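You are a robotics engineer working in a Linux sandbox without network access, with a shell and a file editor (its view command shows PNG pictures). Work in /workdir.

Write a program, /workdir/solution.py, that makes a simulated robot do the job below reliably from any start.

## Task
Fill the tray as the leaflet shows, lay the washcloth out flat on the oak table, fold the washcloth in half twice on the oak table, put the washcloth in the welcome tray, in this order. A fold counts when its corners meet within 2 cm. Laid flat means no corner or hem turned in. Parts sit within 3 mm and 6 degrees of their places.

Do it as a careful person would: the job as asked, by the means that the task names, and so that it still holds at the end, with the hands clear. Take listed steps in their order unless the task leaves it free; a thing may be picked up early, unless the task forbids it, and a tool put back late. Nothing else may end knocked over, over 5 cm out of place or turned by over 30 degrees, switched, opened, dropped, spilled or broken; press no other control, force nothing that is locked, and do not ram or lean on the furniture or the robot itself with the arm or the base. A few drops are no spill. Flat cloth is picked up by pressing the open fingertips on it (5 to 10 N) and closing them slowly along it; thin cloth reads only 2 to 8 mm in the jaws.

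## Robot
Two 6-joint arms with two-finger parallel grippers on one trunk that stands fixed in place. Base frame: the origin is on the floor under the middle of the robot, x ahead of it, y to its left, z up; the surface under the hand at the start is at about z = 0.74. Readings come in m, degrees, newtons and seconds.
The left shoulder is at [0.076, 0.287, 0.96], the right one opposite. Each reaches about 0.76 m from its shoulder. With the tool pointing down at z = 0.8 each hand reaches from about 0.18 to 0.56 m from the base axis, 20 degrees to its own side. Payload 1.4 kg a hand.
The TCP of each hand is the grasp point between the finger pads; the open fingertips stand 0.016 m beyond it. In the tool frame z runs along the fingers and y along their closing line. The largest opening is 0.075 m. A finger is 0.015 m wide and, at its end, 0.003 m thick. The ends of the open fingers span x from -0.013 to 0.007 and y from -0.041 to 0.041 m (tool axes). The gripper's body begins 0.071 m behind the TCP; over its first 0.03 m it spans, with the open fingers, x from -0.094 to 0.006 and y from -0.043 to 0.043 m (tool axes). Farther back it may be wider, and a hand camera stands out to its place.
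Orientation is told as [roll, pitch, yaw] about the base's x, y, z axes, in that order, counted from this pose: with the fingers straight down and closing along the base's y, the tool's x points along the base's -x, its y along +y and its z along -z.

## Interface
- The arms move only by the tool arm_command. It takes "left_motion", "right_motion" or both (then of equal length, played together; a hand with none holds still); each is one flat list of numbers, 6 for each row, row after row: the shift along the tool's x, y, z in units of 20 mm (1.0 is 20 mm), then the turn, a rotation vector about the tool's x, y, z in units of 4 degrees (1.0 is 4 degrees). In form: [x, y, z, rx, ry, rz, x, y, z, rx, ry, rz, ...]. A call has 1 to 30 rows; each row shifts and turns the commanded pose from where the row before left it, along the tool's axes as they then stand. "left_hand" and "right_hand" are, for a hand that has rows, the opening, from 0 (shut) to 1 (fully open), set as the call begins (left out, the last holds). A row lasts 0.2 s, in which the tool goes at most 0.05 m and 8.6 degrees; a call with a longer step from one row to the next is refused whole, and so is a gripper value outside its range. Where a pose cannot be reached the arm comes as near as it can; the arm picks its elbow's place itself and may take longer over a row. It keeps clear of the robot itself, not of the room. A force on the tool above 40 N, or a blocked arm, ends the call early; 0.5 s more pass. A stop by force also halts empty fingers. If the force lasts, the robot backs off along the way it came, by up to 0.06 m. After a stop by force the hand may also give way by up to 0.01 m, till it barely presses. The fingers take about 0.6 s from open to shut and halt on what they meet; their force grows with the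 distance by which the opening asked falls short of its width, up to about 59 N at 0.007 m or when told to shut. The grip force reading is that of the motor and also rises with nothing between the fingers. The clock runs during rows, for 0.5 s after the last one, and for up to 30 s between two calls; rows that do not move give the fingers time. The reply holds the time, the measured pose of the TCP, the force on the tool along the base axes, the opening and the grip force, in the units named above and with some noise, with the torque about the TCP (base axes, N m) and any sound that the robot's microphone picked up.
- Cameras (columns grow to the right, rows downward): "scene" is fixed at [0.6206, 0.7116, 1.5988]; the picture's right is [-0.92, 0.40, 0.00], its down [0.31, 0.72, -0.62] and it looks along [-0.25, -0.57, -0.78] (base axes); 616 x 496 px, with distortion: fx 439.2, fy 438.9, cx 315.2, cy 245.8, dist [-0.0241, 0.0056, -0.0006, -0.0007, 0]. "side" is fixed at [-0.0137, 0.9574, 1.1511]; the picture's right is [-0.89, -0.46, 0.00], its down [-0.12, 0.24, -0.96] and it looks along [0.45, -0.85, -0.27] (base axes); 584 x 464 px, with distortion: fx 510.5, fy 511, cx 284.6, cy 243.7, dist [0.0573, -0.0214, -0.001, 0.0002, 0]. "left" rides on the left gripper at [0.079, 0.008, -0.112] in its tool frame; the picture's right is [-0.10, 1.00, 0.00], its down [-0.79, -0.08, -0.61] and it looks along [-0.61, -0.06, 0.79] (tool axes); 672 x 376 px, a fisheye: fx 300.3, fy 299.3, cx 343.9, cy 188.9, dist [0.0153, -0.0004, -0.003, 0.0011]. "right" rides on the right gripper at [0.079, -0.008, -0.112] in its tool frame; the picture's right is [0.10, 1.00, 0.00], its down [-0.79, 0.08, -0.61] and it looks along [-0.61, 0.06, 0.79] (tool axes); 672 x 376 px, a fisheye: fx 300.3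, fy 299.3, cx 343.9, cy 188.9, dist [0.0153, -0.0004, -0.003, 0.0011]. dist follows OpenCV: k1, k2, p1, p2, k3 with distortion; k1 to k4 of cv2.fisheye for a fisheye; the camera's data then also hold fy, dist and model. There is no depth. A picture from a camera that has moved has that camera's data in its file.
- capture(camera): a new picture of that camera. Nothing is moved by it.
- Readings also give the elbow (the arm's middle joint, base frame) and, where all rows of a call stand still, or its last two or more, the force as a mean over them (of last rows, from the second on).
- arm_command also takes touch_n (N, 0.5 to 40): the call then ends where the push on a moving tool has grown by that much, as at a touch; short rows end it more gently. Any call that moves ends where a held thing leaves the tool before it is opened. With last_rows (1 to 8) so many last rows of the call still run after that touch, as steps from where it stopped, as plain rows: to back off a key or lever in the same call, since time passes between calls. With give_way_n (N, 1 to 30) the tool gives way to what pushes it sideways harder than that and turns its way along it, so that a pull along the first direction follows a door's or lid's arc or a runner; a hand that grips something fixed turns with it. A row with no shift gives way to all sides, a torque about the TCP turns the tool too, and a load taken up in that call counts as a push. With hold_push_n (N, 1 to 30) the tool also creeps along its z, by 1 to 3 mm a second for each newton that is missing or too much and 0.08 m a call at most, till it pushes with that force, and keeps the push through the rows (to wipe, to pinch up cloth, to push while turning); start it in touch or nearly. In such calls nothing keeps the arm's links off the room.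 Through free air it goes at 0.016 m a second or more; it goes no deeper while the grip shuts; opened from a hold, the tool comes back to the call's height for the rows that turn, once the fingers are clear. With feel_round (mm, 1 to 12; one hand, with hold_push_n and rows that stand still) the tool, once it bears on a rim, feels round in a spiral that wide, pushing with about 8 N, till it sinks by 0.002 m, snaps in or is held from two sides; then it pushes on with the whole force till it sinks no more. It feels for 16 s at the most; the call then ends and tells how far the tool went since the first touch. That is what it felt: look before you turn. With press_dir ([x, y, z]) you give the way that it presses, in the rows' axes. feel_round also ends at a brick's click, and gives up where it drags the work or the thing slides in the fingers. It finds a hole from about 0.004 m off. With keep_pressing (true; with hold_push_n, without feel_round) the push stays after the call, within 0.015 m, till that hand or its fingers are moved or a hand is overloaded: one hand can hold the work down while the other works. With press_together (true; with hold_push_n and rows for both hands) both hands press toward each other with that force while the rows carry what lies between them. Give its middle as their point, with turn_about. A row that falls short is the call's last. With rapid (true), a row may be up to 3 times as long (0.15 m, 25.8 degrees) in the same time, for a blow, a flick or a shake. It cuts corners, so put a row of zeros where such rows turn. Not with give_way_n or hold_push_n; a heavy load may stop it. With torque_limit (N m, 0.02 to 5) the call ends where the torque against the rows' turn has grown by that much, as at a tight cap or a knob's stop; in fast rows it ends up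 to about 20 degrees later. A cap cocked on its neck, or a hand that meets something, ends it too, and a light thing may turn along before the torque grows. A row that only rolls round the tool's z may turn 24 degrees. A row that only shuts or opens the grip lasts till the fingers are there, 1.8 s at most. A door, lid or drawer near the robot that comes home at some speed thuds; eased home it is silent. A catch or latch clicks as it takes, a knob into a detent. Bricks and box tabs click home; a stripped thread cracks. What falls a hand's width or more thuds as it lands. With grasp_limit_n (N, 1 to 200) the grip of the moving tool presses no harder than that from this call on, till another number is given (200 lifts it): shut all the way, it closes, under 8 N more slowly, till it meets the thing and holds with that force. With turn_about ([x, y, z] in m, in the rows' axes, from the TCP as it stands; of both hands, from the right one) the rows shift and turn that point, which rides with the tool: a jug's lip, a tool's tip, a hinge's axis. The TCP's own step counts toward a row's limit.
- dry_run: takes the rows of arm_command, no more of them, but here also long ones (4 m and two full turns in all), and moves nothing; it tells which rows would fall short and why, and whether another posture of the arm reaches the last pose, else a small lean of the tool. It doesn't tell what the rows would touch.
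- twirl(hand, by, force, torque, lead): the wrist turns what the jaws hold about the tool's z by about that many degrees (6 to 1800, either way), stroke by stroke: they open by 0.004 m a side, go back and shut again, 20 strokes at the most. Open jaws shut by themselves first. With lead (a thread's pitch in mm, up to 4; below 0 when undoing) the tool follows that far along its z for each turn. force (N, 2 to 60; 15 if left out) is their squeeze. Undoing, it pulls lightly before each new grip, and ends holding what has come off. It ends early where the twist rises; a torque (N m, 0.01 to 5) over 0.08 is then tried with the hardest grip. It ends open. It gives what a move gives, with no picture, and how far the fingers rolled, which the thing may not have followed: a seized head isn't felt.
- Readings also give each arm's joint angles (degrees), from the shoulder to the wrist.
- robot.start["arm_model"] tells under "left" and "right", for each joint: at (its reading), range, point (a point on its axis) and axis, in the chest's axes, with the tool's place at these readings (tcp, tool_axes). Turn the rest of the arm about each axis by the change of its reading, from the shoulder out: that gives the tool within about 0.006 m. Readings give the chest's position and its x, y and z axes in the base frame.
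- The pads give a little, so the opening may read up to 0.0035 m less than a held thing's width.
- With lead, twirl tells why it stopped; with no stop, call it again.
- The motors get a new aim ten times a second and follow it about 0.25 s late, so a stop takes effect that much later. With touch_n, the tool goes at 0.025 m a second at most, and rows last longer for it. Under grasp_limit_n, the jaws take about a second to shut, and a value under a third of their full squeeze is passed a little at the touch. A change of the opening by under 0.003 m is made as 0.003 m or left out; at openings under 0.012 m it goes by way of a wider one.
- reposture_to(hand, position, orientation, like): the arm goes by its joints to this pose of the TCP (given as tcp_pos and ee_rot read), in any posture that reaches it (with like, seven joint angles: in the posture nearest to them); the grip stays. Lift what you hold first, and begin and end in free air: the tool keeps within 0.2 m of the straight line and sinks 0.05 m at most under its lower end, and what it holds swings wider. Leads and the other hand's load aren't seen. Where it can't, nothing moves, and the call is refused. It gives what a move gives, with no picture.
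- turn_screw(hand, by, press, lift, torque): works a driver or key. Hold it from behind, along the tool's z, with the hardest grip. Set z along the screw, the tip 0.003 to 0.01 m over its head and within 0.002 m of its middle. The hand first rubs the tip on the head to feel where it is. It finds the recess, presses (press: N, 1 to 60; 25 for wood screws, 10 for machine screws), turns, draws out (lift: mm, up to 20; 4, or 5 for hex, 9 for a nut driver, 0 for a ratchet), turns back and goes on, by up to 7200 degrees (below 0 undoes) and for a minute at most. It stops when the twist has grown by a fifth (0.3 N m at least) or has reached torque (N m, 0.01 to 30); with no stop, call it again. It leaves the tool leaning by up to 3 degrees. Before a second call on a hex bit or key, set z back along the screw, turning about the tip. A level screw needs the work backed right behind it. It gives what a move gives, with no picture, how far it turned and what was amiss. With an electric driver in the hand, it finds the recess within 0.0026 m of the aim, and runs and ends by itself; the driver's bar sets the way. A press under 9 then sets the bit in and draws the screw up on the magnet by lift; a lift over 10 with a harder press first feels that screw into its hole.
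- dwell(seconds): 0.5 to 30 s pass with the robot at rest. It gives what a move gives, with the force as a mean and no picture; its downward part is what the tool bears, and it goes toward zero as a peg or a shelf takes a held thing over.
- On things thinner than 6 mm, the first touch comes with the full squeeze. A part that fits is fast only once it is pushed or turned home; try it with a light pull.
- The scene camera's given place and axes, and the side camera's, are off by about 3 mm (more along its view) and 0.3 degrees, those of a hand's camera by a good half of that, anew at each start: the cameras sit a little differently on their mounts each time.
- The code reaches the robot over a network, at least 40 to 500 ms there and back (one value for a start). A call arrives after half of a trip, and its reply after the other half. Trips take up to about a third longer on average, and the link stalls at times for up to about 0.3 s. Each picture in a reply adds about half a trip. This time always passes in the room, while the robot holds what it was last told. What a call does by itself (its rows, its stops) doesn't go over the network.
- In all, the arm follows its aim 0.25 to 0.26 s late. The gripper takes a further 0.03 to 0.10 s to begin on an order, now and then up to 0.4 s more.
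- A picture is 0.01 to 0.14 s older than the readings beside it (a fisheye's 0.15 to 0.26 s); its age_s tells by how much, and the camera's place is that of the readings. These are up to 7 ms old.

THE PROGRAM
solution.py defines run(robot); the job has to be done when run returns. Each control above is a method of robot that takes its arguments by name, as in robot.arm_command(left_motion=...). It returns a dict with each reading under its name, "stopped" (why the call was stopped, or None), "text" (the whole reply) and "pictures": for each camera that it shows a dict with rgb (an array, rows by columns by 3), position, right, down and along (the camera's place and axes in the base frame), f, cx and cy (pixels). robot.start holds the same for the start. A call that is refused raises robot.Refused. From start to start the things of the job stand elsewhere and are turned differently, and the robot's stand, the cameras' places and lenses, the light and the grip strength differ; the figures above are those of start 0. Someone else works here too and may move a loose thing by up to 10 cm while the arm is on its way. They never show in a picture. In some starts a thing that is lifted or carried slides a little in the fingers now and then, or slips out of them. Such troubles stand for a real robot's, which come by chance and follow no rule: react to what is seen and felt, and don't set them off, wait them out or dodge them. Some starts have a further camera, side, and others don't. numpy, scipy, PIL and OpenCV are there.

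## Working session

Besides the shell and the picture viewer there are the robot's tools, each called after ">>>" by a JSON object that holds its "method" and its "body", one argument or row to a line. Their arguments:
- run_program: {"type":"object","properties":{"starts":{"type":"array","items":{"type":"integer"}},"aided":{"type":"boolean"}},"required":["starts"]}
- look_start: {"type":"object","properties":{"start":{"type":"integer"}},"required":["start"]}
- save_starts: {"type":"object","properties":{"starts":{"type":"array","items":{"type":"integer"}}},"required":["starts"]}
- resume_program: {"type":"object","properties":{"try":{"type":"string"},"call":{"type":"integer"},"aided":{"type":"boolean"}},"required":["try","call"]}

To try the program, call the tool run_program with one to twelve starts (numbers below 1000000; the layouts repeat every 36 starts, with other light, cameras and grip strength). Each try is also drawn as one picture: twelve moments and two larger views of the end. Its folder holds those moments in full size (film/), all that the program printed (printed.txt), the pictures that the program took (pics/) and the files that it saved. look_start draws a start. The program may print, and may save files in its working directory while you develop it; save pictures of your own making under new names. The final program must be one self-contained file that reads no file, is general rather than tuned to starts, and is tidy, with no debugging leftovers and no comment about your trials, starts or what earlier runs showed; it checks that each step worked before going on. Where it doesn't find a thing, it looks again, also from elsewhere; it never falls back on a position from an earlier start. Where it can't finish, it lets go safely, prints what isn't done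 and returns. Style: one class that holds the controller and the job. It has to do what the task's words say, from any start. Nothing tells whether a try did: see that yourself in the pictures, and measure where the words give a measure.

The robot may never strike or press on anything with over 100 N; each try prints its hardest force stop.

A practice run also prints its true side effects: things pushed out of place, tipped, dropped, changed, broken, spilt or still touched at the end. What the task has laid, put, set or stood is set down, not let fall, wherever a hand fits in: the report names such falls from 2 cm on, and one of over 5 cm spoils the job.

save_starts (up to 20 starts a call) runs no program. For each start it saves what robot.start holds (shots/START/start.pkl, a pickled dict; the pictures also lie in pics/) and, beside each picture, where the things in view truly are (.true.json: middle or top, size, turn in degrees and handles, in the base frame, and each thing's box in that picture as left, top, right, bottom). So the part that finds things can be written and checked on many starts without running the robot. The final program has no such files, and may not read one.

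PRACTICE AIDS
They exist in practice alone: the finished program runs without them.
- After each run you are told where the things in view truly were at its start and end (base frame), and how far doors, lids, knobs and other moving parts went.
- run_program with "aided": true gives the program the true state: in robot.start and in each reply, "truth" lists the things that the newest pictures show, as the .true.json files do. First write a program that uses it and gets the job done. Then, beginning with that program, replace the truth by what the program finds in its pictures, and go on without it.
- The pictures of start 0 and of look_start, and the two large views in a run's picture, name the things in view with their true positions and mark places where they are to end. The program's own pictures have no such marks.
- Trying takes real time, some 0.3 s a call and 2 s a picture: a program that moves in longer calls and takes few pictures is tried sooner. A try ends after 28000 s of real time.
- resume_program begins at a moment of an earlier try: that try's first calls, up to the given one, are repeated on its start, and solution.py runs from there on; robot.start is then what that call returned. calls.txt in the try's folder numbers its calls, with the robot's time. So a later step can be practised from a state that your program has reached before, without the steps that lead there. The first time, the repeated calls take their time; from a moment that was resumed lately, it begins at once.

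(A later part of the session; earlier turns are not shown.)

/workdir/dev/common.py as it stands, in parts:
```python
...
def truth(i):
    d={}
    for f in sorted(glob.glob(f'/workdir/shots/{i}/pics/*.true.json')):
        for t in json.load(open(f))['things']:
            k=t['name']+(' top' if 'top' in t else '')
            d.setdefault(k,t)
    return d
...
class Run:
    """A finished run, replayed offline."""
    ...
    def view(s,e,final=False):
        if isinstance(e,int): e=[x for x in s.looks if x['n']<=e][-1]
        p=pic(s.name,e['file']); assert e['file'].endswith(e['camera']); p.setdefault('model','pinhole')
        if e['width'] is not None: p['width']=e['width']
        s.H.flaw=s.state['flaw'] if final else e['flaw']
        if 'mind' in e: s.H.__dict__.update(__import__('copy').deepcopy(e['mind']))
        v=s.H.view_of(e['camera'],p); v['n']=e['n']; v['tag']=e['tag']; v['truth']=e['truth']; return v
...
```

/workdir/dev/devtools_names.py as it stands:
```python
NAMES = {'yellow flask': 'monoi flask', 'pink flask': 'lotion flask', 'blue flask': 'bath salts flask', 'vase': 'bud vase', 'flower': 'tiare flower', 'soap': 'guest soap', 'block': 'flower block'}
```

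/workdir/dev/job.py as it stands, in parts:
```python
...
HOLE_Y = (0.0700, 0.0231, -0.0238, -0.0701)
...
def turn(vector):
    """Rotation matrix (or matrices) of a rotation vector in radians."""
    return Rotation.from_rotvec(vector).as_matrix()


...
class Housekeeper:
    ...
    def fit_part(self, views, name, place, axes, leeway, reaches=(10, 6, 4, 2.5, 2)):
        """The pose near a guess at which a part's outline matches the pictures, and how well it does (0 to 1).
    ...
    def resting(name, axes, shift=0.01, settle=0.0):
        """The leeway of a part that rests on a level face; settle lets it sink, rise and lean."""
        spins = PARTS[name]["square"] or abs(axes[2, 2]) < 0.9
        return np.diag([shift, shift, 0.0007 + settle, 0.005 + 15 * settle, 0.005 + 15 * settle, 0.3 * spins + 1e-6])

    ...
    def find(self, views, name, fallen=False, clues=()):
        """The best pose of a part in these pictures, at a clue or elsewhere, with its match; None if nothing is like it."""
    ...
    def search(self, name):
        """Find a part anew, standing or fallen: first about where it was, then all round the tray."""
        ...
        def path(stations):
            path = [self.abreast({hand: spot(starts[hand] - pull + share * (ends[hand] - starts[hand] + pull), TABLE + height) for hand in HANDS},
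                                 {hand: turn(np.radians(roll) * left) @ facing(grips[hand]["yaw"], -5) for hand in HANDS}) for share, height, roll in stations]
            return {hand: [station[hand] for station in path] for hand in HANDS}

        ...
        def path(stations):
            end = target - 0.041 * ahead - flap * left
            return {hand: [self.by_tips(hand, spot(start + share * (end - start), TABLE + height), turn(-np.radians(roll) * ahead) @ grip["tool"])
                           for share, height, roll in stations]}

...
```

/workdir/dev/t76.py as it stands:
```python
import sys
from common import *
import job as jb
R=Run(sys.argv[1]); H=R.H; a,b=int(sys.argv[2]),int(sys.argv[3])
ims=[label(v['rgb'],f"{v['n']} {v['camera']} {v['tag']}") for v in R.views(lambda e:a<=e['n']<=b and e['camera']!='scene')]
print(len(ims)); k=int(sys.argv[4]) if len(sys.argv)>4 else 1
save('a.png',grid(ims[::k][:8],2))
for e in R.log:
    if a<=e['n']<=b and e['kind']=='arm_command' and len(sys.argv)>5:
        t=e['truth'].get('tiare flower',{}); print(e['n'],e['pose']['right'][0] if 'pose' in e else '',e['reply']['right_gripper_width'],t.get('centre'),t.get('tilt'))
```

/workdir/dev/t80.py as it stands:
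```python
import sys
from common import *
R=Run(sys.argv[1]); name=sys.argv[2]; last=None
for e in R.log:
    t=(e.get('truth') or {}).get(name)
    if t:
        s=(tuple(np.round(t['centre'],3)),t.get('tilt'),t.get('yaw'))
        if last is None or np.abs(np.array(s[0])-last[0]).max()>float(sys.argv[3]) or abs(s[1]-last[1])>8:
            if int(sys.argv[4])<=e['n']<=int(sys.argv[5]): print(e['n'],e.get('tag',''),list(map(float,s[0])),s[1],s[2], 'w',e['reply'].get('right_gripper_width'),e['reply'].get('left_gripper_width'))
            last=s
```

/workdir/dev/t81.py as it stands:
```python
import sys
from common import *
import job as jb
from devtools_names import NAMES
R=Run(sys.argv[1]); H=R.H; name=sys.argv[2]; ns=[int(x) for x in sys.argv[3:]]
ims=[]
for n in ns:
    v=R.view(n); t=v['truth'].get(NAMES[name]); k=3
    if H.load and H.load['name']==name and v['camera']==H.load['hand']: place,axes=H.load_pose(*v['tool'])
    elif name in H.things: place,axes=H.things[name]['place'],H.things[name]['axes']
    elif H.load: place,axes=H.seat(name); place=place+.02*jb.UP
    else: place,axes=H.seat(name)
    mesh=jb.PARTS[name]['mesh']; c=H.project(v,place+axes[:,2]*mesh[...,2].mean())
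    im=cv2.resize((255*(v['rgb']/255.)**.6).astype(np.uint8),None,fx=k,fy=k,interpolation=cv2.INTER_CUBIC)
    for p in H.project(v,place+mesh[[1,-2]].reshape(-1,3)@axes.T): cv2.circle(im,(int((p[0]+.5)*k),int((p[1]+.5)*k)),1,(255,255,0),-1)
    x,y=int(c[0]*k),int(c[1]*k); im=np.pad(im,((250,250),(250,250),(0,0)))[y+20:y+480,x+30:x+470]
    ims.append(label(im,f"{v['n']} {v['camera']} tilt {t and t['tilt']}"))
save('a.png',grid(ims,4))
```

```bash
cd /workdir/dev; cat > t82.py <<'E'
import sys,re
from common import *
import job as jb
for d in sorted(sum([glob.glob(f'/workdir/runs/{a}_*') for a in sys.argv[1].split(',')],[])):
    R=Run(os.path.basename(d)); H=R.H; T={}; prev=None; done=0
    for i,e in enumerate(R.log):
        T.update(e.get('truth') or {})
        if e['kind']=='arm_command' and e['args'].get('hold_push_n')==4 and done<1:
            done+=1
            print(os.path.basename(d))
            T2={}
            for f in R.log[:i+3]:
                T2.update(f.get('truth') or {})
                if f['n']>=e['n']-5:
                    t=T2['welcome tray']; v=T2['bud vase']
                    c=(np.array(v['centre'])-[*t['centre'][:2],.74])@jb.turn([0,0,np.radians(t['yaw']+90)])-[jb.HOLE_X,jb.HOLE_Y[3],.03]
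                    if f['kind']=='arm_command' and 'pose' in f:
                        p,ax=f['pose']['right']; r=f['reply']
                        print('  ',f['n'],(p*1000).round(1),'rot',r['right_ee_rot'],'F',r['right_ft_force'],'true',(c*1000).round(0),v['tilt'],'bud vase' in f['truth'],'welcome tray' in f['truth'],t['centre'][:2],t['yaw'])
                    else: print('  ',f['n'],f['kind'],'true',(c*1000).round(0))
E
python3 t82.py 046
```

```text
046_start10
   145 capture true [-4. -1. 95.]
   146 [ 503.4 -347.4  820. ] rot [1.3, -27.3, -6.0] F [0.3, 0.9, 0.3] true [-4. -1. 32.] 1 True True [0.38, -0.275] -90.0
   147 capture true [-4. -1. 32.]
   148 [ 504.7 -347.9  810.2] rot [1.4, -26.8, -6.1] F [0.6, -0.5, 0.9] true [-2. -4. 23.] 1 True True [0.38, -0.275] -90.0
   149 [ 507.5 -346.4  811. ] rot [1.4, -27.0, -6.0] F [-1.0, 0.5, 0.0] true [ 0. -2. 23.] 1 True True [0.38, -0.275] -90.0
   150 [ 507.4 -345.7  787.2] rot [1.6, -26.8, -6.0] F [-0.7, -0.8, 3.7] true [0. 0. 0.] 1 True True [0.38, -0.275] -90.0
   151 [ 507.4 -345.7  787.8] rot [1.6, -26.8, -6.0] F [1.6, 0.7, -0.6] true [0. 0. 0.] 1 True True [0.38, -0.275] -90.0
   152 capture true [0. 0. 0.]
046_start20
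   155 capture true [-4. -1. 33.]
   156 [ 545.9 -244.8  802.9] rot [1.1, -33.4, 0.3] F [2.1, -0.2, 0.4] true [-1. -2. 21.] 0 True True [0.43, -0.175] -90.0
   157 [ 548.  -245.5  805. ] rot [1.1, -33.6, 0.3] F [-0.4, 0.4, -0.5] true [ 2. -2. 23.] 0 True True [0.43, -0.175] -90.0
   158 [ 545.1 -244.8  801.5] rot [1.0, -33.2, 0.2] F [-1.9, -1.4, -0.1] true [-1. -2. 20.] 0 True True [0.43, -0.175] -90.0
   159 [ 547.3 -244.6  806.1] rot [1.1, -33.4, 0.2] F [0.0, -0.5, 0.2] true [ 1. -1. 24.] 0 True True [0.43, -0.175] -90.0
   160 [ 547.7 -244.8  785.3] rot [1.1, -33.3, 0.2] F [-1.7, -0.2, 5.5] true [ 1. -1.  4.] 0 True True [0.43, -0.175] -90.0
   161 [ 546.3 -245.4  785.2] rot [1.1, -32.9, 0.2] F [-2.1, 0.3, 0.7] true [-1. -1.  3.] 0 True True [0.43, -0.175] -90.0
   162 capture true [-1. -1.  3.]
046_start21
   189 capture true [-9.  0. 97.]
   190 [ 511.  -246.1  813.4] rot [-3.3, -41.8, 17.5] F [-1.2, 0.3, 1.2] true [-9. -2. 34.] 0 True True [0.38, -0.175] -90.0
   191 capture true [-9. -2. 34.]
   192 [ 511.9 -247.6  801.5] rot [-3.3, -41.9, 17.5] F [-0.3, -0.5, 0.0] true [-8. -5. 22.] 0 True True [0.38, -0.175] -90.0
   193 [ 514.6 -246.3  804.3] rot [-3.2, -42.1, 17.5] F [-0.8, -0.4, -0.6] true [-5. -4. 25.] 0 True True [0.38, -0.175] -90.0
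   194 [ 522.3 -245.   795.1] rot [-3.8, -44.0, 17.9] F [-2.1, -0.3, 3.4] true [ 3. -3. 16.] 2 True True [0.38, -0.175] -90.0
   195 [ 528.6 -247.5  792.6] rot [-4.7, -54.3, 19.8] F [0.5, 2.3, 7.9] true [12.  0. 16.] 0 True True [0.38, -0.175] -91.0
   196 [ 532.  -245.   796.3] rot [-4.2, -55.8, 19.9] F [0.3, 0.0, 0.0] true [14.  1. 18.] 1 True True [0.38, -0.175] -91.0
046_start27
   130 [ 551.6 -250.1  802.4] rot [-0.8, -42.4, 10.7] F [-1.2, -0.5, -0.5] true [-5. -5. 20.] 1 True True [0.43, -0.175] -90.0
   131 [ 557.9 -248.5  808.2] rot [-0.9, -43.4, 10.9] F [0.2, -0.1, -0.4] true [ 2. -4. 26.] 0 True True [0.43, -0.175] -90.0
   132 [ 553.5 -248.7  803.9] rot [-0.9, -43.2, 10.9] F [-1.2, -1.0, 0.4] true [-3. -4. 22.] 0 True True [0.43, -0.175] -90.0
   133 [ 552.4 -248.8  803. ] rot [-0.8, -42.8, 10.9] F [-0.9, -1.3, -0.3] true [-4. -4. 21.] 1 True True [0.43, -0.175] -90.0
   134 [ 555.5 -248.3  806.2] rot [-0.9, -43.0, 11.1] F [-1.9, -0.1, 1.0] true [ 0. -4. 24.] 0 True True [0.43, -0.175] -90.0
   135 [ 562.3 -248.1  798.4] rot [-1.1, -44.7, 11.2] F [-2.1, -0.2, 3.0] true [ 6. -3. 16.] 1 True True [0.43, -0.175] -90.0
   136 [ 569.3 -243.9  796.6] rot [-3.6, -54.0, 11.8] F [-3.8, -2.0, 10.9] true [15.  0. 16.] 1 True True [0.43, -0.175] -90.0
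   137 [ 574.1 -245.1  801. ] rot [-4.1, -55.2, 12.0] F [0.5, -0.8, -0.2] true [19.  0. 18.] 2 True True [0.43, -0.175] -90.0
046_start28
   132 capture true [-6.  1. 96.]
   133 [ 609.4 -340.2  810.6] rot [1.2, -32.8, -3.0] F [0.1, 0.1, -0.3] true [-6.  0. 33.] 0 True True [0.48, -0.275] -90.0
   134 capture true [-6.  0. 33.]
   135 [ 615.6 -340.9  799.4] rot [1.0, -33.4, -2.9] F [2.5, -1.3, -0.7] true [ 0. -4. 21.] 0 True True [0.48, -0.275] -90.0
   136 [ 616.8 -341.3  798. ] rot [1.0, -33.6, -2.9] F [-0.5, 0.6, -0.6] true [ 1. -3. 20.] 1 True True [0.48, -0.275] -90.0
   137 [ 620.  -341.4  794.3] rot [0.9, -34.6, -2.8] F [-0.6, -0.1, 1.5] true [ 5. -4. 16.] 2 True True [0.48, -0.275] -90.0
   138 [ 621.8 -344.3  792.5] rot [3.8, -42.4, -2.3] F [-5.5, 3.9, 10.6] true [ 8. -2. 15.] 6 True True [0.48, -0.275] -90.0
   139 [ 625.7 -340.2  796.7] rot [4.8, -43.4, -2.3] F [0.0, -0.2, -0.5] true [11.  0. 17.] 6 True True [0.48, -0.275] -90.0
046_start5
   328 [ 609.6 -340.1  818.4] rot [-1.6, -24.8, -4.3] F [2.4, -0.1, 0.3] true [ 1.  1. 32.] 0 True True [0.48, -0.275] -90.0
   329 capture true [ 1.  1. 32.]
   330 [ 609.3 -339.8  806.3] rot [-1.7, -24.8, -4.2] F [-3.1, 0.6, 0.0] true [ 0.  1. 20.] 0 True True [0.48, -0.275] -90.0
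   331 [ 609.4 -342.7  806.6] rot [-1.7, -24.9, -4.2] F [0.6, -0.2, -0.1] true [ 0. -1. 20.] 0 True True [0.48, -0.275] -90.0
   332 [ 608.7 -341.7  805.3] rot [-1.6, -24.7, -4.3] F [0.0, -0.2, -0.9] true [ 0. -1. 19.] 0 True True [0.48, -0.275] -90.0
   333 [ 609.7 -342.   785.4] rot [-1.6, -25.0, -4.3] F [-3.2, 0.3, 4.6] true [ 1. -1.  0.] 0 True True [0.48, -0.275] -90.0
   334 [ 609.6 -342.   786.4] rot [-1.6, -25.0, -4.3] F [0.0, 0.2, -0.8] true [ 0. -1.  0.] 0 True True [0.48, -0.275] -90.0
   335 capture true [ 0. -1.  0.]
```

```bash
cd /workdir/dev; sed -i 's/mesh\[\[1,-2\]\]/mesh[[1,-2]] if name!="flower" else mesh[:,::8]/; s/place+mesh\[\[1,-2\]\] if name!="flower" else mesh\[:,::8\].reshape(-1,3)/place+(mesh[[1,-2]] if name!="flower" else mesh[:,::8]).reshape(-1,3)/' t81.py; python3 t81.py 046_start21 flower 50 60 67 69 73 77 84 330 332 336 353 355; cat src/f_find.py
```

```text
    # ------------------------------------------------------------------ finding the parts

    def likeness(self, view, name):
        """Per pixel, from 0 to 1: how much it has the colour of a thing."""
        if view.get("sought") != name:
            red, blue, bright = np.moveaxis(self.tints(view), -1, 0)
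            off_wood = red + blue
            if name == "yellow flask":
                like = ramp(-off_wood, 0.12, 0.3) * ramp(red, 0.05, 0.15)
            elif name == "pink flask":
                like = ramp(off_wood, 0.18, 0.38) * ramp(red - blue, 0, 0.15) * ramp(blue, -0.25, -0.1)
            elif name == "blue flask":
                like = ramp(blue - red, 0.25, 0.45) * ramp(off_wood, 0.35, 0.25) * ramp(bright, -0.1, -0.4)
            elif name == "soap":
                like = ramp(-off_wood, 0.07, 0.18) * ramp(red, 0.08, 0)
            elif name == "flower":
                like = ramp(-off_wood, 0.15, 0.35) * ramp(red, -0.05, -0.2)
            elif name == "cloth":
                like = ramp(off_wood, 0.3, 0.5) * ramp(blue - red, 0.05, 0.2) * ramp(blue, 0.25, 0.4)
            elif name == "vase":
                around = cv2.morphologyEx(bright, cv2.MORPH_CLOSE, np.ones((91, 91), np.uint8))
                like = ramp(around - bright, 0.35, 0.7) * ramp(red, 0.25, 0.15) * ramp(abs(off_wood), 0.3, 0.2) * ramp(blue - red, 0.55, 0.4)
            else:
                like = ramp(abs(off_wood), 0.25, 0.15) * ramp(abs(red), 0.3, 0.2)
            view.update(sought=name, likeness=np.float32(like))
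        return view["likeness"]

    def pinholes(self, view):
        """Per pixel, from 0 to 1: how much it is a small dark hole in a lighter face."""
        bright = np.ascontiguousarray(self.tints(view)[..., 2])
        lines = [np.ones((1, 15)), np.ones((15, 1)), np.eye(11), np.eye(11)[::-1]]
        around = np.min([cv2.morphologyEx(bright, cv2.MORPH_CLOSE, np.uint8(line)) for line in lines], 0)
        return cv2.dilate(np.float32(ramp(around - bright, 0.15, 0.6)), np.ones((5, 5), np.uint8))

    def mark(self, view, name, place, axes, reach):
        """A part's mark: its point, the shift in pixels at which a picture shows it, and how it stands out (-inf if out of sight)."""
        height, radius, tint = PARTS[name]["mark"]
        point = place + height * axes[:, 2]
        sight = unit(view["place"] - point)
        if sight @ axes[:, 2] < 0.15 or not self.in_sight(view, point[None])[0]:
            return point, np.zeros(2), -np.inf
        circle = radius * toward(np.arange(12) * 30.0)[:, :2] @ np.linalg.svd([sight if name == "flower" else axes[:, 2]])[2][1:]
        marks = np.linspace(-reach, reach, 2 * int(min(2 * reach, 16)) + 1)
        shifts = np.stack(np.meshgrid(marks, marks), -1).reshape(-1, 1, 2)
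        image = np.ascontiguousarray(self.tints(view)[..., tint])
        inner, outer = (self.sample(image, self.project(view, point + ring) + shifts)
                        for ring in (np.concatenate([0.2 * circle[::3], 0.6 * circle]), 1.5 * circle))
        depth = (np.partition(outer, 2, axis=1)[:, 2] - inner.mean(1)) * (1 + (name == "flower"))
        weight = np.clip(depth - 0.6 * depth.max(), 1e-9, None) * (size(shifts[:, 0] - shifts[depth.argmax()]) < 5)
        return point, weight @ shifts[:, 0] / weight.sum(), depth.max()

    def outline(self, view, name, place, axes):
        """Where a part's tinted surface ends in a picture: points, outward normals and lengths; and its facets."""
        part = PARTS[name]
        points = place + part["mesh"] @ axes.T
        pixels = self.project(view, points)
        after, beside = np.roll(points, -1, 1), np.roll(pixels, -1, 1)
        one, two = beside[1:] - pixels[:-1], pixels[1:] - beside[:-1]
        area = (one[..., 1] * two[..., 0] - one[..., 0] * two[..., 1]) / 2
        shown = np.int8((area > 0) & part["tinted"][:, None])
        rings, sides = np.diff(np.pad(shown, ((1, 1), (0, 0))), axis=0), np.roll(shown, 1, 1) - shown
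        middles = np.concatenate([((points + after) / 2)[rings != 0], ((points[:-1] + points[1:]) / 2)[sides != 0]])
        along = np.concatenate([((beside - pixels) * rings[..., None])[rings != 0],
                                ((pixels[1:] - pixels[:-1]) * sides[..., None])[sides != 0]])
        facets = ((points[:-1] + after[1:]) / 2)[shown > 0]
        lengths, areas = size(along), area[shown > 0]
        if part["crown"] is not None and (view["place"] - place) @ axes[:, 2] > part["crown"][0, 2]:
            cover = np.zeros(view["free"].shape, np.float32)
            cv2.fillConvexPoly(cover, cv2.convexHull(np.int32(self.project(view, place + part["crown"] @ axes.T))), 1)
            lengths = lengths * (1 - self.sample(cover, self.project(view, middles)))
            areas = areas * (1 - self.sample(cover, self.project(view, facets)))
        return middles, unit(along[:, ::-1] * [-1, 1]), lengths * self.in_sight(view, middles), facets, areas * self.in_sight(view, facets)

    def in_sight(self, view, points):
        """Which points are in a picture's free pixels and neither behind the tray nor inside the seated vase."""
        rays = view["place"] - points
        rise = (TABLE + TRAY_TOP - points[:, 2:]) / np.maximum(rays[:, 2:], 1e-3)
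        local = self.tray_local(points + rise * rays)
        over_tray = (abs(local[:, :2]) < TRAY_HALF).all(1) & ~(abs(local[:, :2] - (BAY[0], 0)) < BAY[1:]).all(1)
        hidden = over_tray & (rise[:, 0] > 0)
        if "vase" in self.seated:
            within = points - self.seat("vase")[0]
            hidden |= (size(within[:, :2]) < 0.012) & (within[:, 2] < VASE_HEIGHT - 0.0005)
        return self.clear(view, self.project(view, points)) & ~hidden

    def steps(self, view, name, pixels, normals, reach):
        """How far along the normals a part's edge lies from these pixels, and how clear it is."""
        if "smooth" not in view:
            view["smooth"] = cv2.GaussianBlur(view["rgb"].astype(np.float32), (0, 0), 0.7)
        offsets = np.linspace(-reach, reach, 25)
        half = max(0.75, reach / 6)
        inner, outer = (pixels + (offsets + shift)[:, None, None] * normals for shift in (-half, half))
        colours = [self.sample(view["smooth"], side) for side in (inner, outer)]
        response = size(colours[0] - colours[1]) / (size(colours[0] + colours[1]).mean(0) / 2 + 20)
        mix = PARTS[name]["mix"]
        if mix is not None:
            fall = (self.sample(self.tints(view), inner) - self.sample(self.tints(view), outer)) @ np.float32(mix)
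            response = np.sqrt(response * np.clip(fall, 0, None))
            if reach > 3:
                response *= 0.2 + 0.8 * self.sample(self.likeness(view, name), inner - 1.5 * normals)
        return self.peaks(response, offsets)

    def evidence(self, view, name, place, axes, reach):
        """Points of a part's outline and mark, directions in the picture, how far off they show, their sizes and clearness."""
        points, normals, lengths = self.outline(view, name, place, axes)[:3]
        miss = strength = np.zeros(len(points))
        if lengths.sum() > 10:
            miss, strength = self.steps(view, name, self.project(view, points), normals, reach)
        rows = [(points, normals, miss, np.minimum(lengths, 8), ramp(strength, 0.02, 0.08))]
        if PARTS[name]["mark"]:
            point, shift, depth = self.mark(view, name, place, axes, reach)
            if np.isfinite(depth):
                rows.append(([point] * 2, np.eye(2), shift, np.full(2, 6 / size(point - view["place"])), np.full(2, ramp(depth, 0.2, MARKED))))
        return [np.concatenate(column) for column in zip(*rows)]

    def fit_part(self, views, name, place, axes, leeway, reaches=(10, 6, 4, 2.5, 2)):
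        """The pose near a guess at which a part's outline matches the pictures, and how well it does (0 to 1).

        leeway holds, as columns, the shifts and turns by which the guess may be off.
        """
        pivot = PARTS[name]["balls"][:, :3].mean(0)
        middle, first, moved = place + axes @ pivot, axes, np.zeros(leeway.shape[1])
        if not views:
            return place, axes, 0.0
        for reach in reaches:
            rows = []
            for view in views:
                points, normals, miss, lengths, clear = self.evidence(view, name, place, axes, reach)
                shifts = leeway[:3].T[:, None] + np.cross(leeway[3:].T[:, None], points - place - axes @ pivot)
                effect = ((self.project(view, points + 0.01 * shifts) - self.project(view, points)) * normals).sum(-1).T / 0.01
                rows.append((effect, miss, lengths, lengths * clear))
            effect, miss, lengths, weight = (np.concatenate(column) for column in zip(*rows))
            trust = weight
            for _ in range(4):
                change = np.linalg.solve(effect.T @ (effect * trust[:, None] / 8) + np.eye(len(moved)), effect.T @ (trust * miss / 8) - moved)
                rest = miss - effect @ change
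                trust = weight / (1 + (3 * rest / reach) ** 2)
            moved += change
            axes = turn(leeway[3:] @ moved) @ first
            place = middle + leeway[:3] @ moved - axes @ pivot
        filled = np.array([18.0, 30.0])
        for view in views:
            facets, areas = self.outline(view, name, place, axes)[3:]
            if len(facets):
                filled += areas @ self.sample(self.likeness(view, name), self.project(view, facets)), areas.sum()
        return place, axes, float(weight @ ramp(abs(rest), 1.6, 0.8) / max(lengths.sum(), 40) * ramp(filled[0] / filled[1], 0.1, 0.6))

    @staticmethod
    def resting(name, axes, shift=0.01, settle=0.0):
        """The leeway of a part that rests on a level face; settle lets it sink, rise and lean."""
        spins = PARTS[name]["square"] or abs(axes[2, 2]) < 0.9
        return np.diag([shift, shift, 0.0007 + settle, 0.005 + 15 * settle, 0.005 + 15 * settle, 0.3 * spins + 1e-6])

    def floor(self, xy):
        """Height of the table, the tray's top or the bay's floor at a spot."""
        local = self.tray_local(spot(xy, TABLE))
        if (abs(local[:2] - (BAY[0], 0)) < BAY[1:]).all():
            return TABLE + BAY_FLOOR
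        return TABLE + TRAY_TOP * (abs(local[:2]) < TRAY_HALF).all()

    @staticmethod
    def attitudes(name, fallen):
        """The axes with which a part may rest."""
        upright = [turn(np.radians(yaw) * UP) for yaw in (range(0, 90 if name == "block" else 180, 22) if PARTS[name]["square"] else [0])]
        if name == "soap":
            return upright + [axes @ turn([np.pi / 2, 0, 0]) for axes in upright * fallen]
        lean = turn([0, np.radians(75 if name == "flower" else 90), 0])
        lies = name == "flower" or fallen and name != "block"
        upright += [turn([np.pi, 0, 0])] * (fallen and name == "flower")
        return upright + [turn(np.radians(yaw) * UP) @ lean for yaw in range(0, 360 * lies, 15 if name == "flower" else 30)]

    def candidates(self, views, name, count=3):
        """Spots on the table at which the pictures agree in showing the colour of a part."""
        cell = 0.005
        heights = {"vase": (0.022, 0.036), "flower": (0.012,), "soap": (0.016,), "block": (0.028,)}.get(name, (0.012, 0.053))
        grid = self.level_grid((0.15, -0.6), (0.82, 0.42), TABLE, cell)
        votes, seen = np.zeros((2, len(heights)) + grid.shape[:2])
        for view, (k, height) in itertools.product(views, enumerate(heights)):
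            pixels = self.project(view, grid + height * UP)
            like = self.pinholes(view) if name == "block" else self.likeness(view, name)
            weight = self.clear(view, pixels) * np.minimum(1, 0.35 / size(grid - view["place"])) ** 2
            found = self.sample(cv2.GaussianBlur(like, (0, 0), 1.5), pixels)
            if name != "block":
                found = ndimage.gaussian_filter(found, 0.8) - ndimage.uniform_filter(found, 17)
            votes[k] += weight * found
            seen[k] += weight
        score = (votes / (seen + 0.15)).mean(0)
        if name == "block":
            score *= (abs(self.tray_local(grid)[..., :2]) > TRAY_HALF).any(-1)
        score *= grid[..., 0] < self.backdrop
        for other in self.things.keys() & {"soap"} - {name}:
            score *= size((grid - self.middle(other))[..., :2]) > 0.03
        spots = []
        for _ in range(count):
            best = grid.reshape(-1, 3)[score.argmax()]
            if score.max() > 0.04:
                spots.append(best)
            score[size(grid - best) < 0.04] = 0
        return spots

    def open_end(self, views, place, axes):
        """The vase's pose, turned over if the pictures show its bore at the other end, and whether they show the bore."""
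        poses = [(place, axes), (place + VASE_HEIGHT * axes[:, 2], axes * [1, -1, -1])]
        depths = [max(self.mark(view, "vase", *pose, 6)[2] for view in views) for pose in poses]
        if max(depths) > MARKED:
            return *poses[np.argmax(depths)], True
        return *poses[int(np.isfinite(depths[0]))], False

    def find(self, views, name, fallen=False, clues=()):
        """The best pose of a part in these pictures, at a clue or elsewhere, with its match; None if nothing is like it."""
        part, found = PARTS[name], []
        pivot = part["balls"][:, :3].mean(0)
        for guess in self.candidates(views, name, 6 if name in ("vase", "block") else 3) + [spot(clue, TABLE) for clue in clues]:
            showing = [view for view in views if self.in_sight(view, guess + np.array([[0, 0, 0.03]]))[0]]
            showing = sorted(showing, key=lambda view: size(view["place"] - guess))[:4]
            trials = []
            for axes in self.attitudes(name, fallen) * bool(showing):
                mesh = part["mesh"] @ axes.T
                tinted = mesh[:-1][part["tinted"]].mean((0, 1))
                place = spot(guess - tinted, self.floor(guess) - mesh[..., 2].min())
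                trials.append(self.fit_part(showing[:2], name, place, axes, self.resting(name, axes), (14, 8, 4)))
            for place, axes, _ in sorted(trials, key=lambda trial: -trial[2])[:3] * 4:
                spin = turn(self.dice.normal(0, 0.25) * UP)
                place, axes = place + axes @ pivot - spin @ axes @ pivot + spot(self.dice.normal(0, 0.008, 2), 0), spin @ axes
                trials.append(self.fit_part(showing[:2], name, place, axes, self.resting(name, axes), (14, 8, 4)))
            for place, axes, _ in sorted(trials, key=lambda trial: -trial[2])[:3]:
                place, axes, _ = self.fit_part(showing, name, place, axes, self.resting(name, axes), (6, 4, 2.5, 2))
                matches = [self.fit_part([view], name, place, axes, self.resting(name, axes) / 5, (4, 2.5, 2))[2] for view in showing]
                match = np.mean(sorted(matches)[-3:])
                if name == "block":
                    match *= 0.3 + 0.7 * ramp(max(self.mark(view, name, place, axes, 4)[2] for view in showing), 0.2, MARKED)
                if name == "vase":
                    place, axes, sure = self.open_end(showing, place, axes)
                    match *= 1 if sure else 0.6 if fallen else 0.3
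                found.append((place, axes, match * (0.85 if name == "soap" and abs(axes[2, 2]) < 0.9 else 1)))
        return max(found, key=lambda trial: trial[2], default=None)
```

View /workdir/v/a.png

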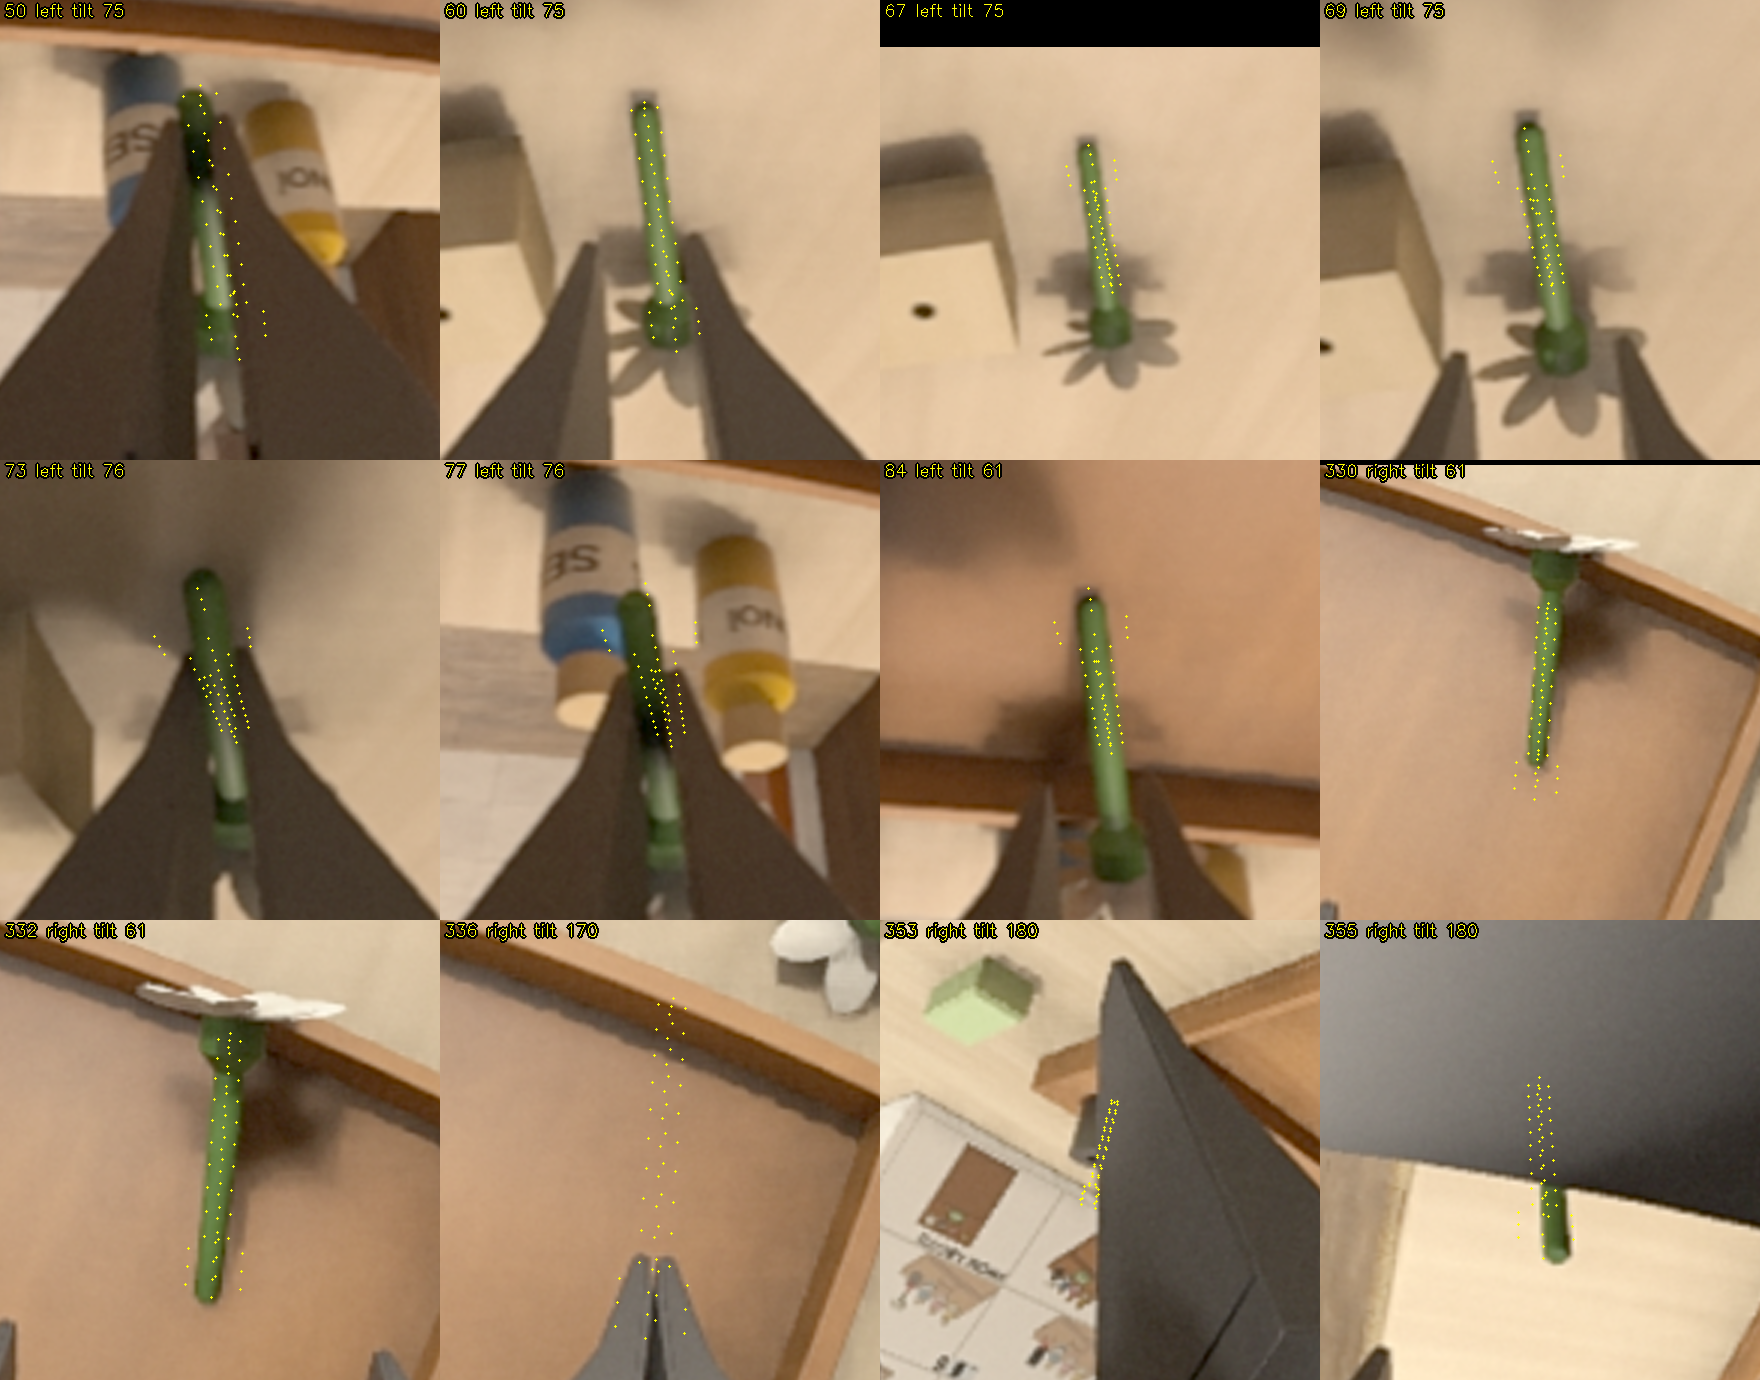

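```bash
cd /workdir/dev; cat > t83.py <<'E'
from common import *
import job as jb
print([ (truth(i).get('tiare flower') or {}).get('tilt') for i in range(36)])
R=Run('046_start21'); H=R.H
views=R.views(lambda e:61<e['n']<=65)
print([(v['n'],v['camera']) for v in views])
for seed in range(4):
    H.dice=np.random.default_rng(seed)
    p,a,m=H.find(views,'flower',True,[np.array([.514,.147,.75])])
    print(p,a[:,2],round(m,2))
def flipped(p,a):
    s=jb.turn(np.pi*jb.UP); mid=p+.031*a[:,2]
    return mid+s@(p-mid), s@a
for n in (63,65,67,69,84,330,332):
    v=R.view(n)
    if n>65: p,a=H.things['flower']['place'],H.things['flower']['axes']
    out=[]
    for q,b in ((p,a),flipped(p,a)):
        out.append([round(H.fit_part([v],'flower',q+s*b[:,2]*[1,1,0],b,H.resting('flower',b),(14,8,4,2.5,2))[2],2) for s in (-.012,0,.012)])
    print(n,out)
E
python3 t83.py
```

```text
[75, 75, 75, 75, 75, 75, 75, 75, 75, 75, 75, 75, 75, 75, 75, 75, 75, 75, 75, 75, 75, 75, 75, 75, 75, 75, 75, 75, 75, 75, 75, 75, 0, 75, 75, 75]
[(63, 'left'), (65, 'left')]
[0.534 0.133 0.742] [-0.322  0.911  0.258] 0.61
[0.534 0.132 0.742] [-0.323  0.911  0.258] 0.6
[0.534 0.132 0.742] [-0.322  0.911  0.258] 0.64
[0.534 0.133 0.742] [-0.322  0.911  0.258] 0.63
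63 [[0.83, 0.84, 0.75], [0.13, 0.59, 0.74]]
65 [[0.95, 0.95, 0.95], [0.77, 0.95, 0.96]]
67 [[0.95, 0.95, 0.95], [0.78, 0.94, 0.94]]
69 [[0.92, 0.92, 0.92], [0.66, 0.89, 0.88]]
84 [[0.91, 0.9, 0.91], [0.55, 0.58, 0.66]]
330 [[0.86, 0.86, 0.62], [0.58, 0.97, 0.97]]
332 [[0.71, 0.73, 0.57], [0.85, 0.85, 0.65]]
```

```bash
cd /workdir; python3 - <<'E'
import glob,re
for d in sorted(glob.glob('runs/0[34]*')):
    try: L=open(d+'/notes.txt').read().split('\n')
    except: continue
    out=[]
    for i,l in enumerate(L):
        m=re.search(r'plan (flower|soap|vase|\w+ flask) False (\w+) (\S+) pitch (\S+)',l)
        if m and float(m[3])>4.5:
            nxt=[x for x in L[i+1:i+6] if 'track' not in x]
            ok=bool(nxt) and 'load' in nxt[0]
            out.append(f"{m[1][:4]} {float(m[3]):.1f}{'+' if ok else '-'}")
    if out: print(d[5:],*out)
E
cd dev; python3 t76.py 046_start28 172 192
```

```text
042_start20 soap 6.4+
042_start28 flow 10.8-
042_start30 flow 8.4- flow 8.3+ yell 5.7+
042_start35 vase 5.2+
045_start28 flow 10.6- flow 13.6-
046_start28 flow 6.1- flow 7.2- flow 7.3- flow 7.5- flow 6.6- flow 6.5-
8
```

View /workdir/v/a.png

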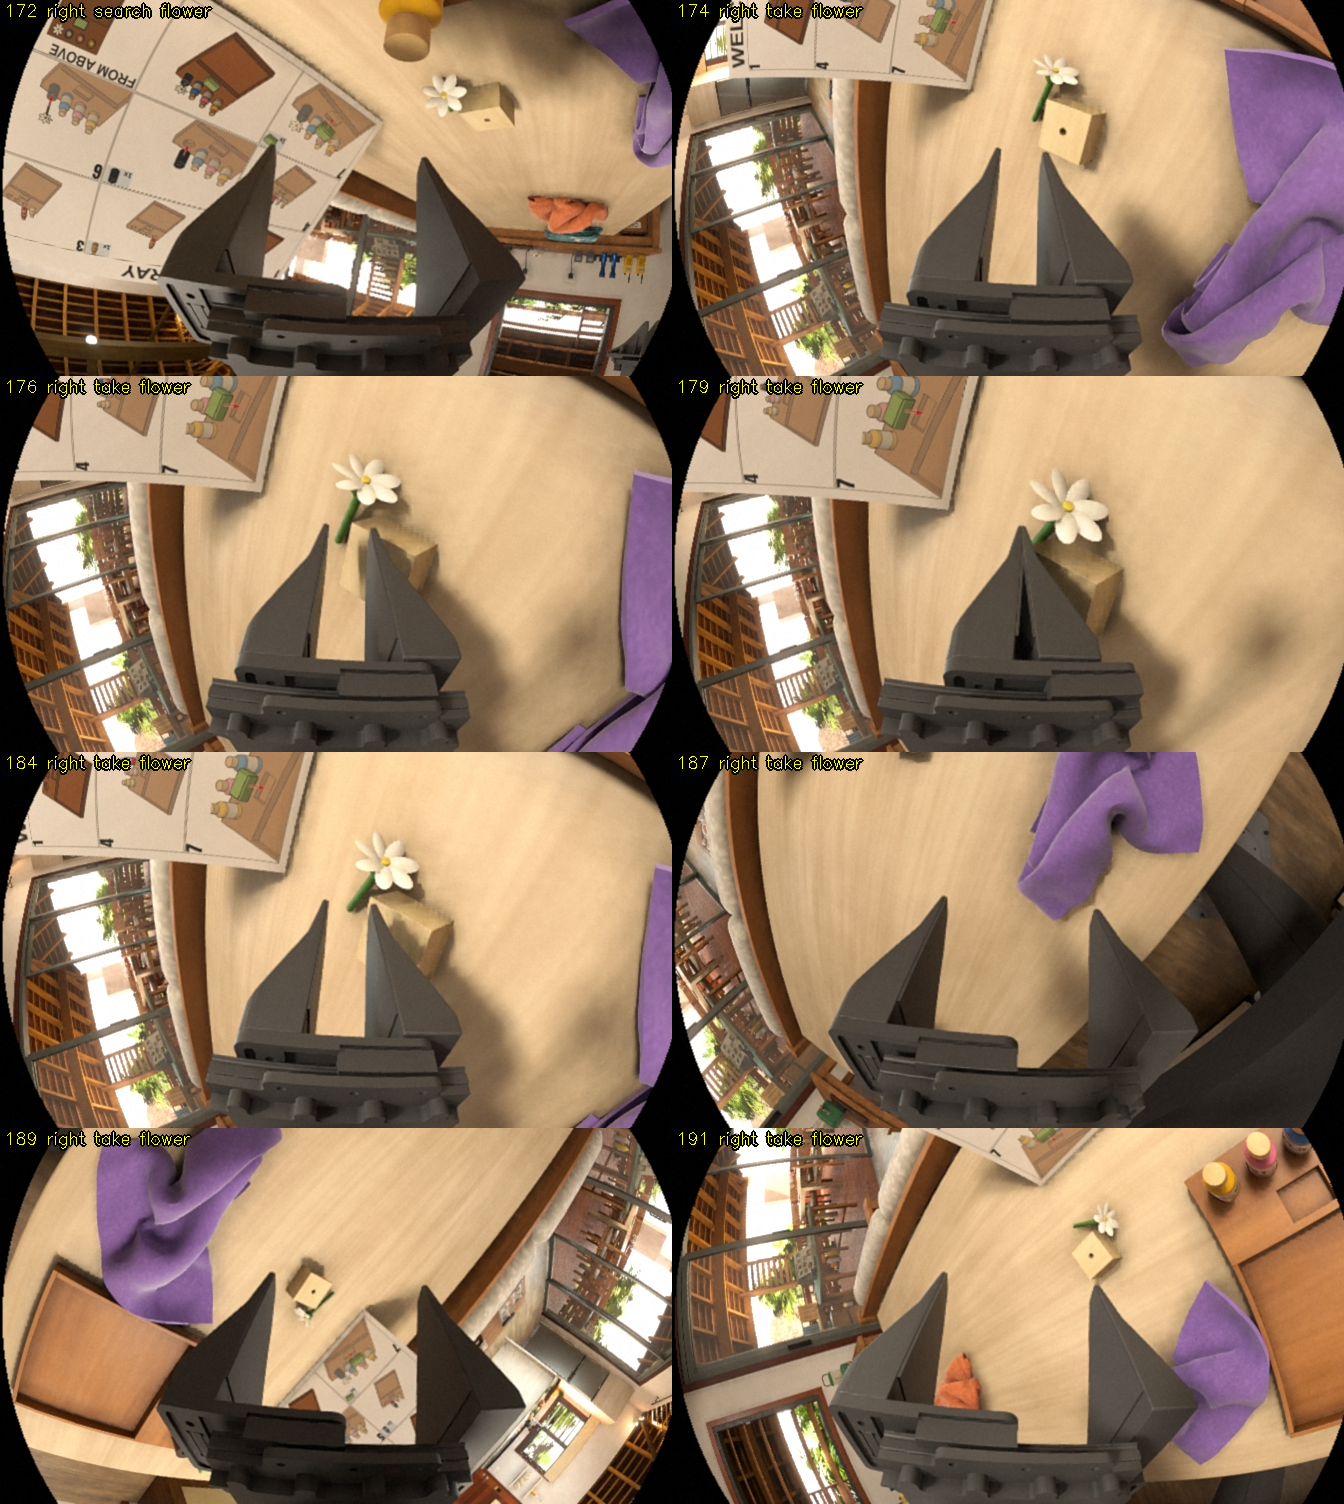

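```bash
cd /workdir/dev; python3 t80.py 046_start28 "flower block" 0.003 0 999; python3 t80.py 046_start28 "tiare flower" 0.004 0 999; head -3 ../runs/046_start28/notes.txt; grep -n "missing" ../runs/04[256]*/notes.txt | cut -c1-100; grep -n "def uncover" -A22 src/h_cloth.py
```

```text
2 survey [0.648, 0.003, 0.754] 0 -71.0 w 0.0749 0.0749
160 seat vase [0.613, -0.023, 0.754] 0 -80.0 w 0.0366 0.0
177 take flower [0.631, -0.021, 0.758] 11 -77.0 w 0.0205 0.0749
178 take flower [0.631, -0.021, 0.754] 0 -76.0 w 0.0 0.0749
183 take flower [0.62, -0.026, 0.754] 0 -81.0 w 0.0208 0.0749
204 take flower [0.636, -0.024, 0.759] 15 -75.0 w 0.0208 0.0749
205 take flower [0.635, -0.025, 0.754] 0 -75.0 w 0.0 0.0749
210 take flower [0.621, -0.031, 0.754] 0 -80.0 w 0.0208 0.0749
231 take flower [0.629, -0.029, 0.754] 0 -80.0 w 0.0208 0.0749
238 take flower [0.612, -0.036, 0.754] 0 -79.0 w 0.0211 0.0749
270 take flower [0.62, -0.035, 0.754] 0 -80.0 w 0.0208 0.0749
275 take flower [0.617, -0.035, 0.754] 0 -79.0 w 0.0211 0.0749
276 take flower [0.601, -0.044, 0.754] 0 -78.0 w 0.0211 0.0749
295 take flower [0.606, -0.043, 0.754] 0 -78.0 w 0.0208 0.0749
301 take flower [0.598, -0.049, 0.754] 0 -76.0 w 0.0215 0.0749
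1 survey [0.692, -0.011, 0.751] 75 -49.0 w 0.0749 0.0749
160 seat vase [0.653, -0.036, 0.751] 75 -18.0 w 0.0366 0.0
177 take flower [0.66, -0.038, 0.751] 75 -27.0 w 0.0205 0.0749
204 take flower [0.666, -0.04, 0.751] 75 -31.0 w 0.0208 0.0749
295 take flower [0.685, -0.043, 0.751] 75 -160.0 w 0.0208 0.0749
296 take flower [0.716, 0.004, 0.751] 75 -59.0 w 0.0003 0.0749
314 search flower [0.699, -0.043, 0.751] 75 -175.0 w 0.0749 0.0
[37 t=72] missing ['flower']
[37 t=72] search flower
[42 t=93] plan yellow flask True right 0.01306 pitch -25.04 yaw 15.44
../runs/042_start10/notes.txt:1:[37 t=84] missing ['flower']
../runs/042_start20/notes.txt:1:[37 t=83] missing []
../runs/042_start21/notes.txt:1:[37 t=75] missing []
../runs/042_start27/notes.txt:1:[38 t=78] missing []
../runs/042_start28/notes.txt:1:[37 t=76] missing ['flower']
../runs/042_start3/notes.txt:1:[37 t=87] missing []
../runs/042_start30/notes.txt:1:[37 t=90] missing []
../runs/042_start32/notes.txt:1:[37 t=94] missing []
../runs/042_start35/notes.txt:1:[38 t=86] missing []
../runs/042_start4/notes.txt:1:[37 t=80] missing []
../runs/042_start5/notes.txt:1:[37 t=73] missing ['flower']
../runs/042_start6/notes.txt:1:[37 t=71] missing ['block']
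../runs/045_start20/notes.txt:1:[37 t=89] missing ['flower']
../runs/045_start27/notes.txt:1:[37 t=76] missing []
../runs/045_start28/notes.txt:1:[37 t=79] missing ['flower']
../runs/045_start3/notes.txt:1:[37 t=88] missing []
../runs/045_start35/notes.txt:1:[37 t=86] missing []
../runs/045_start5/notes.txt:1:[37 t=74] missing []
../runs/046_start10/notes.txt:1:[37 t=81] missing []
../runs/046_start20/notes.txt:1:[37 t=80] missing []
../runs/046_start21/notes.txt:1:[37 t=71] missing []
../runs/046_start27/notes.txt:1:[38 t=75] missing []
../runs/046_start28/notes.txt:1:[37 t=72] missing ['flower']
../runs/046_start5/notes.txt:1:[37 t=80] missing ['block']
343:    def uncover(self, name):
344-        """Draw the cloth off a part that was last seen at its edge, or aside if a part is nowhere to be seen."""
345-        if self.clues or name in self.things and self.tray_local(self.middle(name))[1] < TRAY_HALF[1]:
346-            return
347-        outline = self.see_cloth(self.patch(self.site, 0.17))
348-        if name in self.things:
349-            gaps = size(outline[:, None, :2] - np.array(self.things[name]["posts"])[:, :2]).min(1)
350-            self.say("uncover", name, gaps.min())
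351-            if gaps.min() < 0.012:
352-                self.nudge(outline, 0.07 * unit(spot(outline.mean(0) - self.middle(name), 0)), abs(gaps - 0.035))
353-        else:
354-            shift = spot(self.site + [0, 0.06 * np.sign(self.site[1] - outline[:, 1].mean()), 0] - outline.mean(0), 0)
355-            self.say("uncover", name, shift)
356-            self.nudge(outline, shift, -outline @ shift)
357-
358-    def tumble(self, outline):
359-        """Lift the cloth by its rightmost corner, so that it hangs open, and lay it down with its lowest corner on the right."""
360-        for tip in sorted(self.tips(outline), key=lambda tip: tip["point"][1] + self.dice.uniform(0, 0.05)):
361-            point = tip["point"] + 0.022 * toward(tip["inward"])
362-            top = self.site + [0, -0.09, 0.42]
363-            stations = [spot(point + share * (top - point), TABLE + height) for share, height in ((0, 0.06), (0.4, 0.2), (0.8, 0.34), (1, 0.42))]
364-            stations += [self.site + [0, y, height] for y, height in ((-0.02, 0.3), (0.08, 0.16), (0.16, 0.05), (0.18, 0.012))]
365-            self.say("tumble", point)
```

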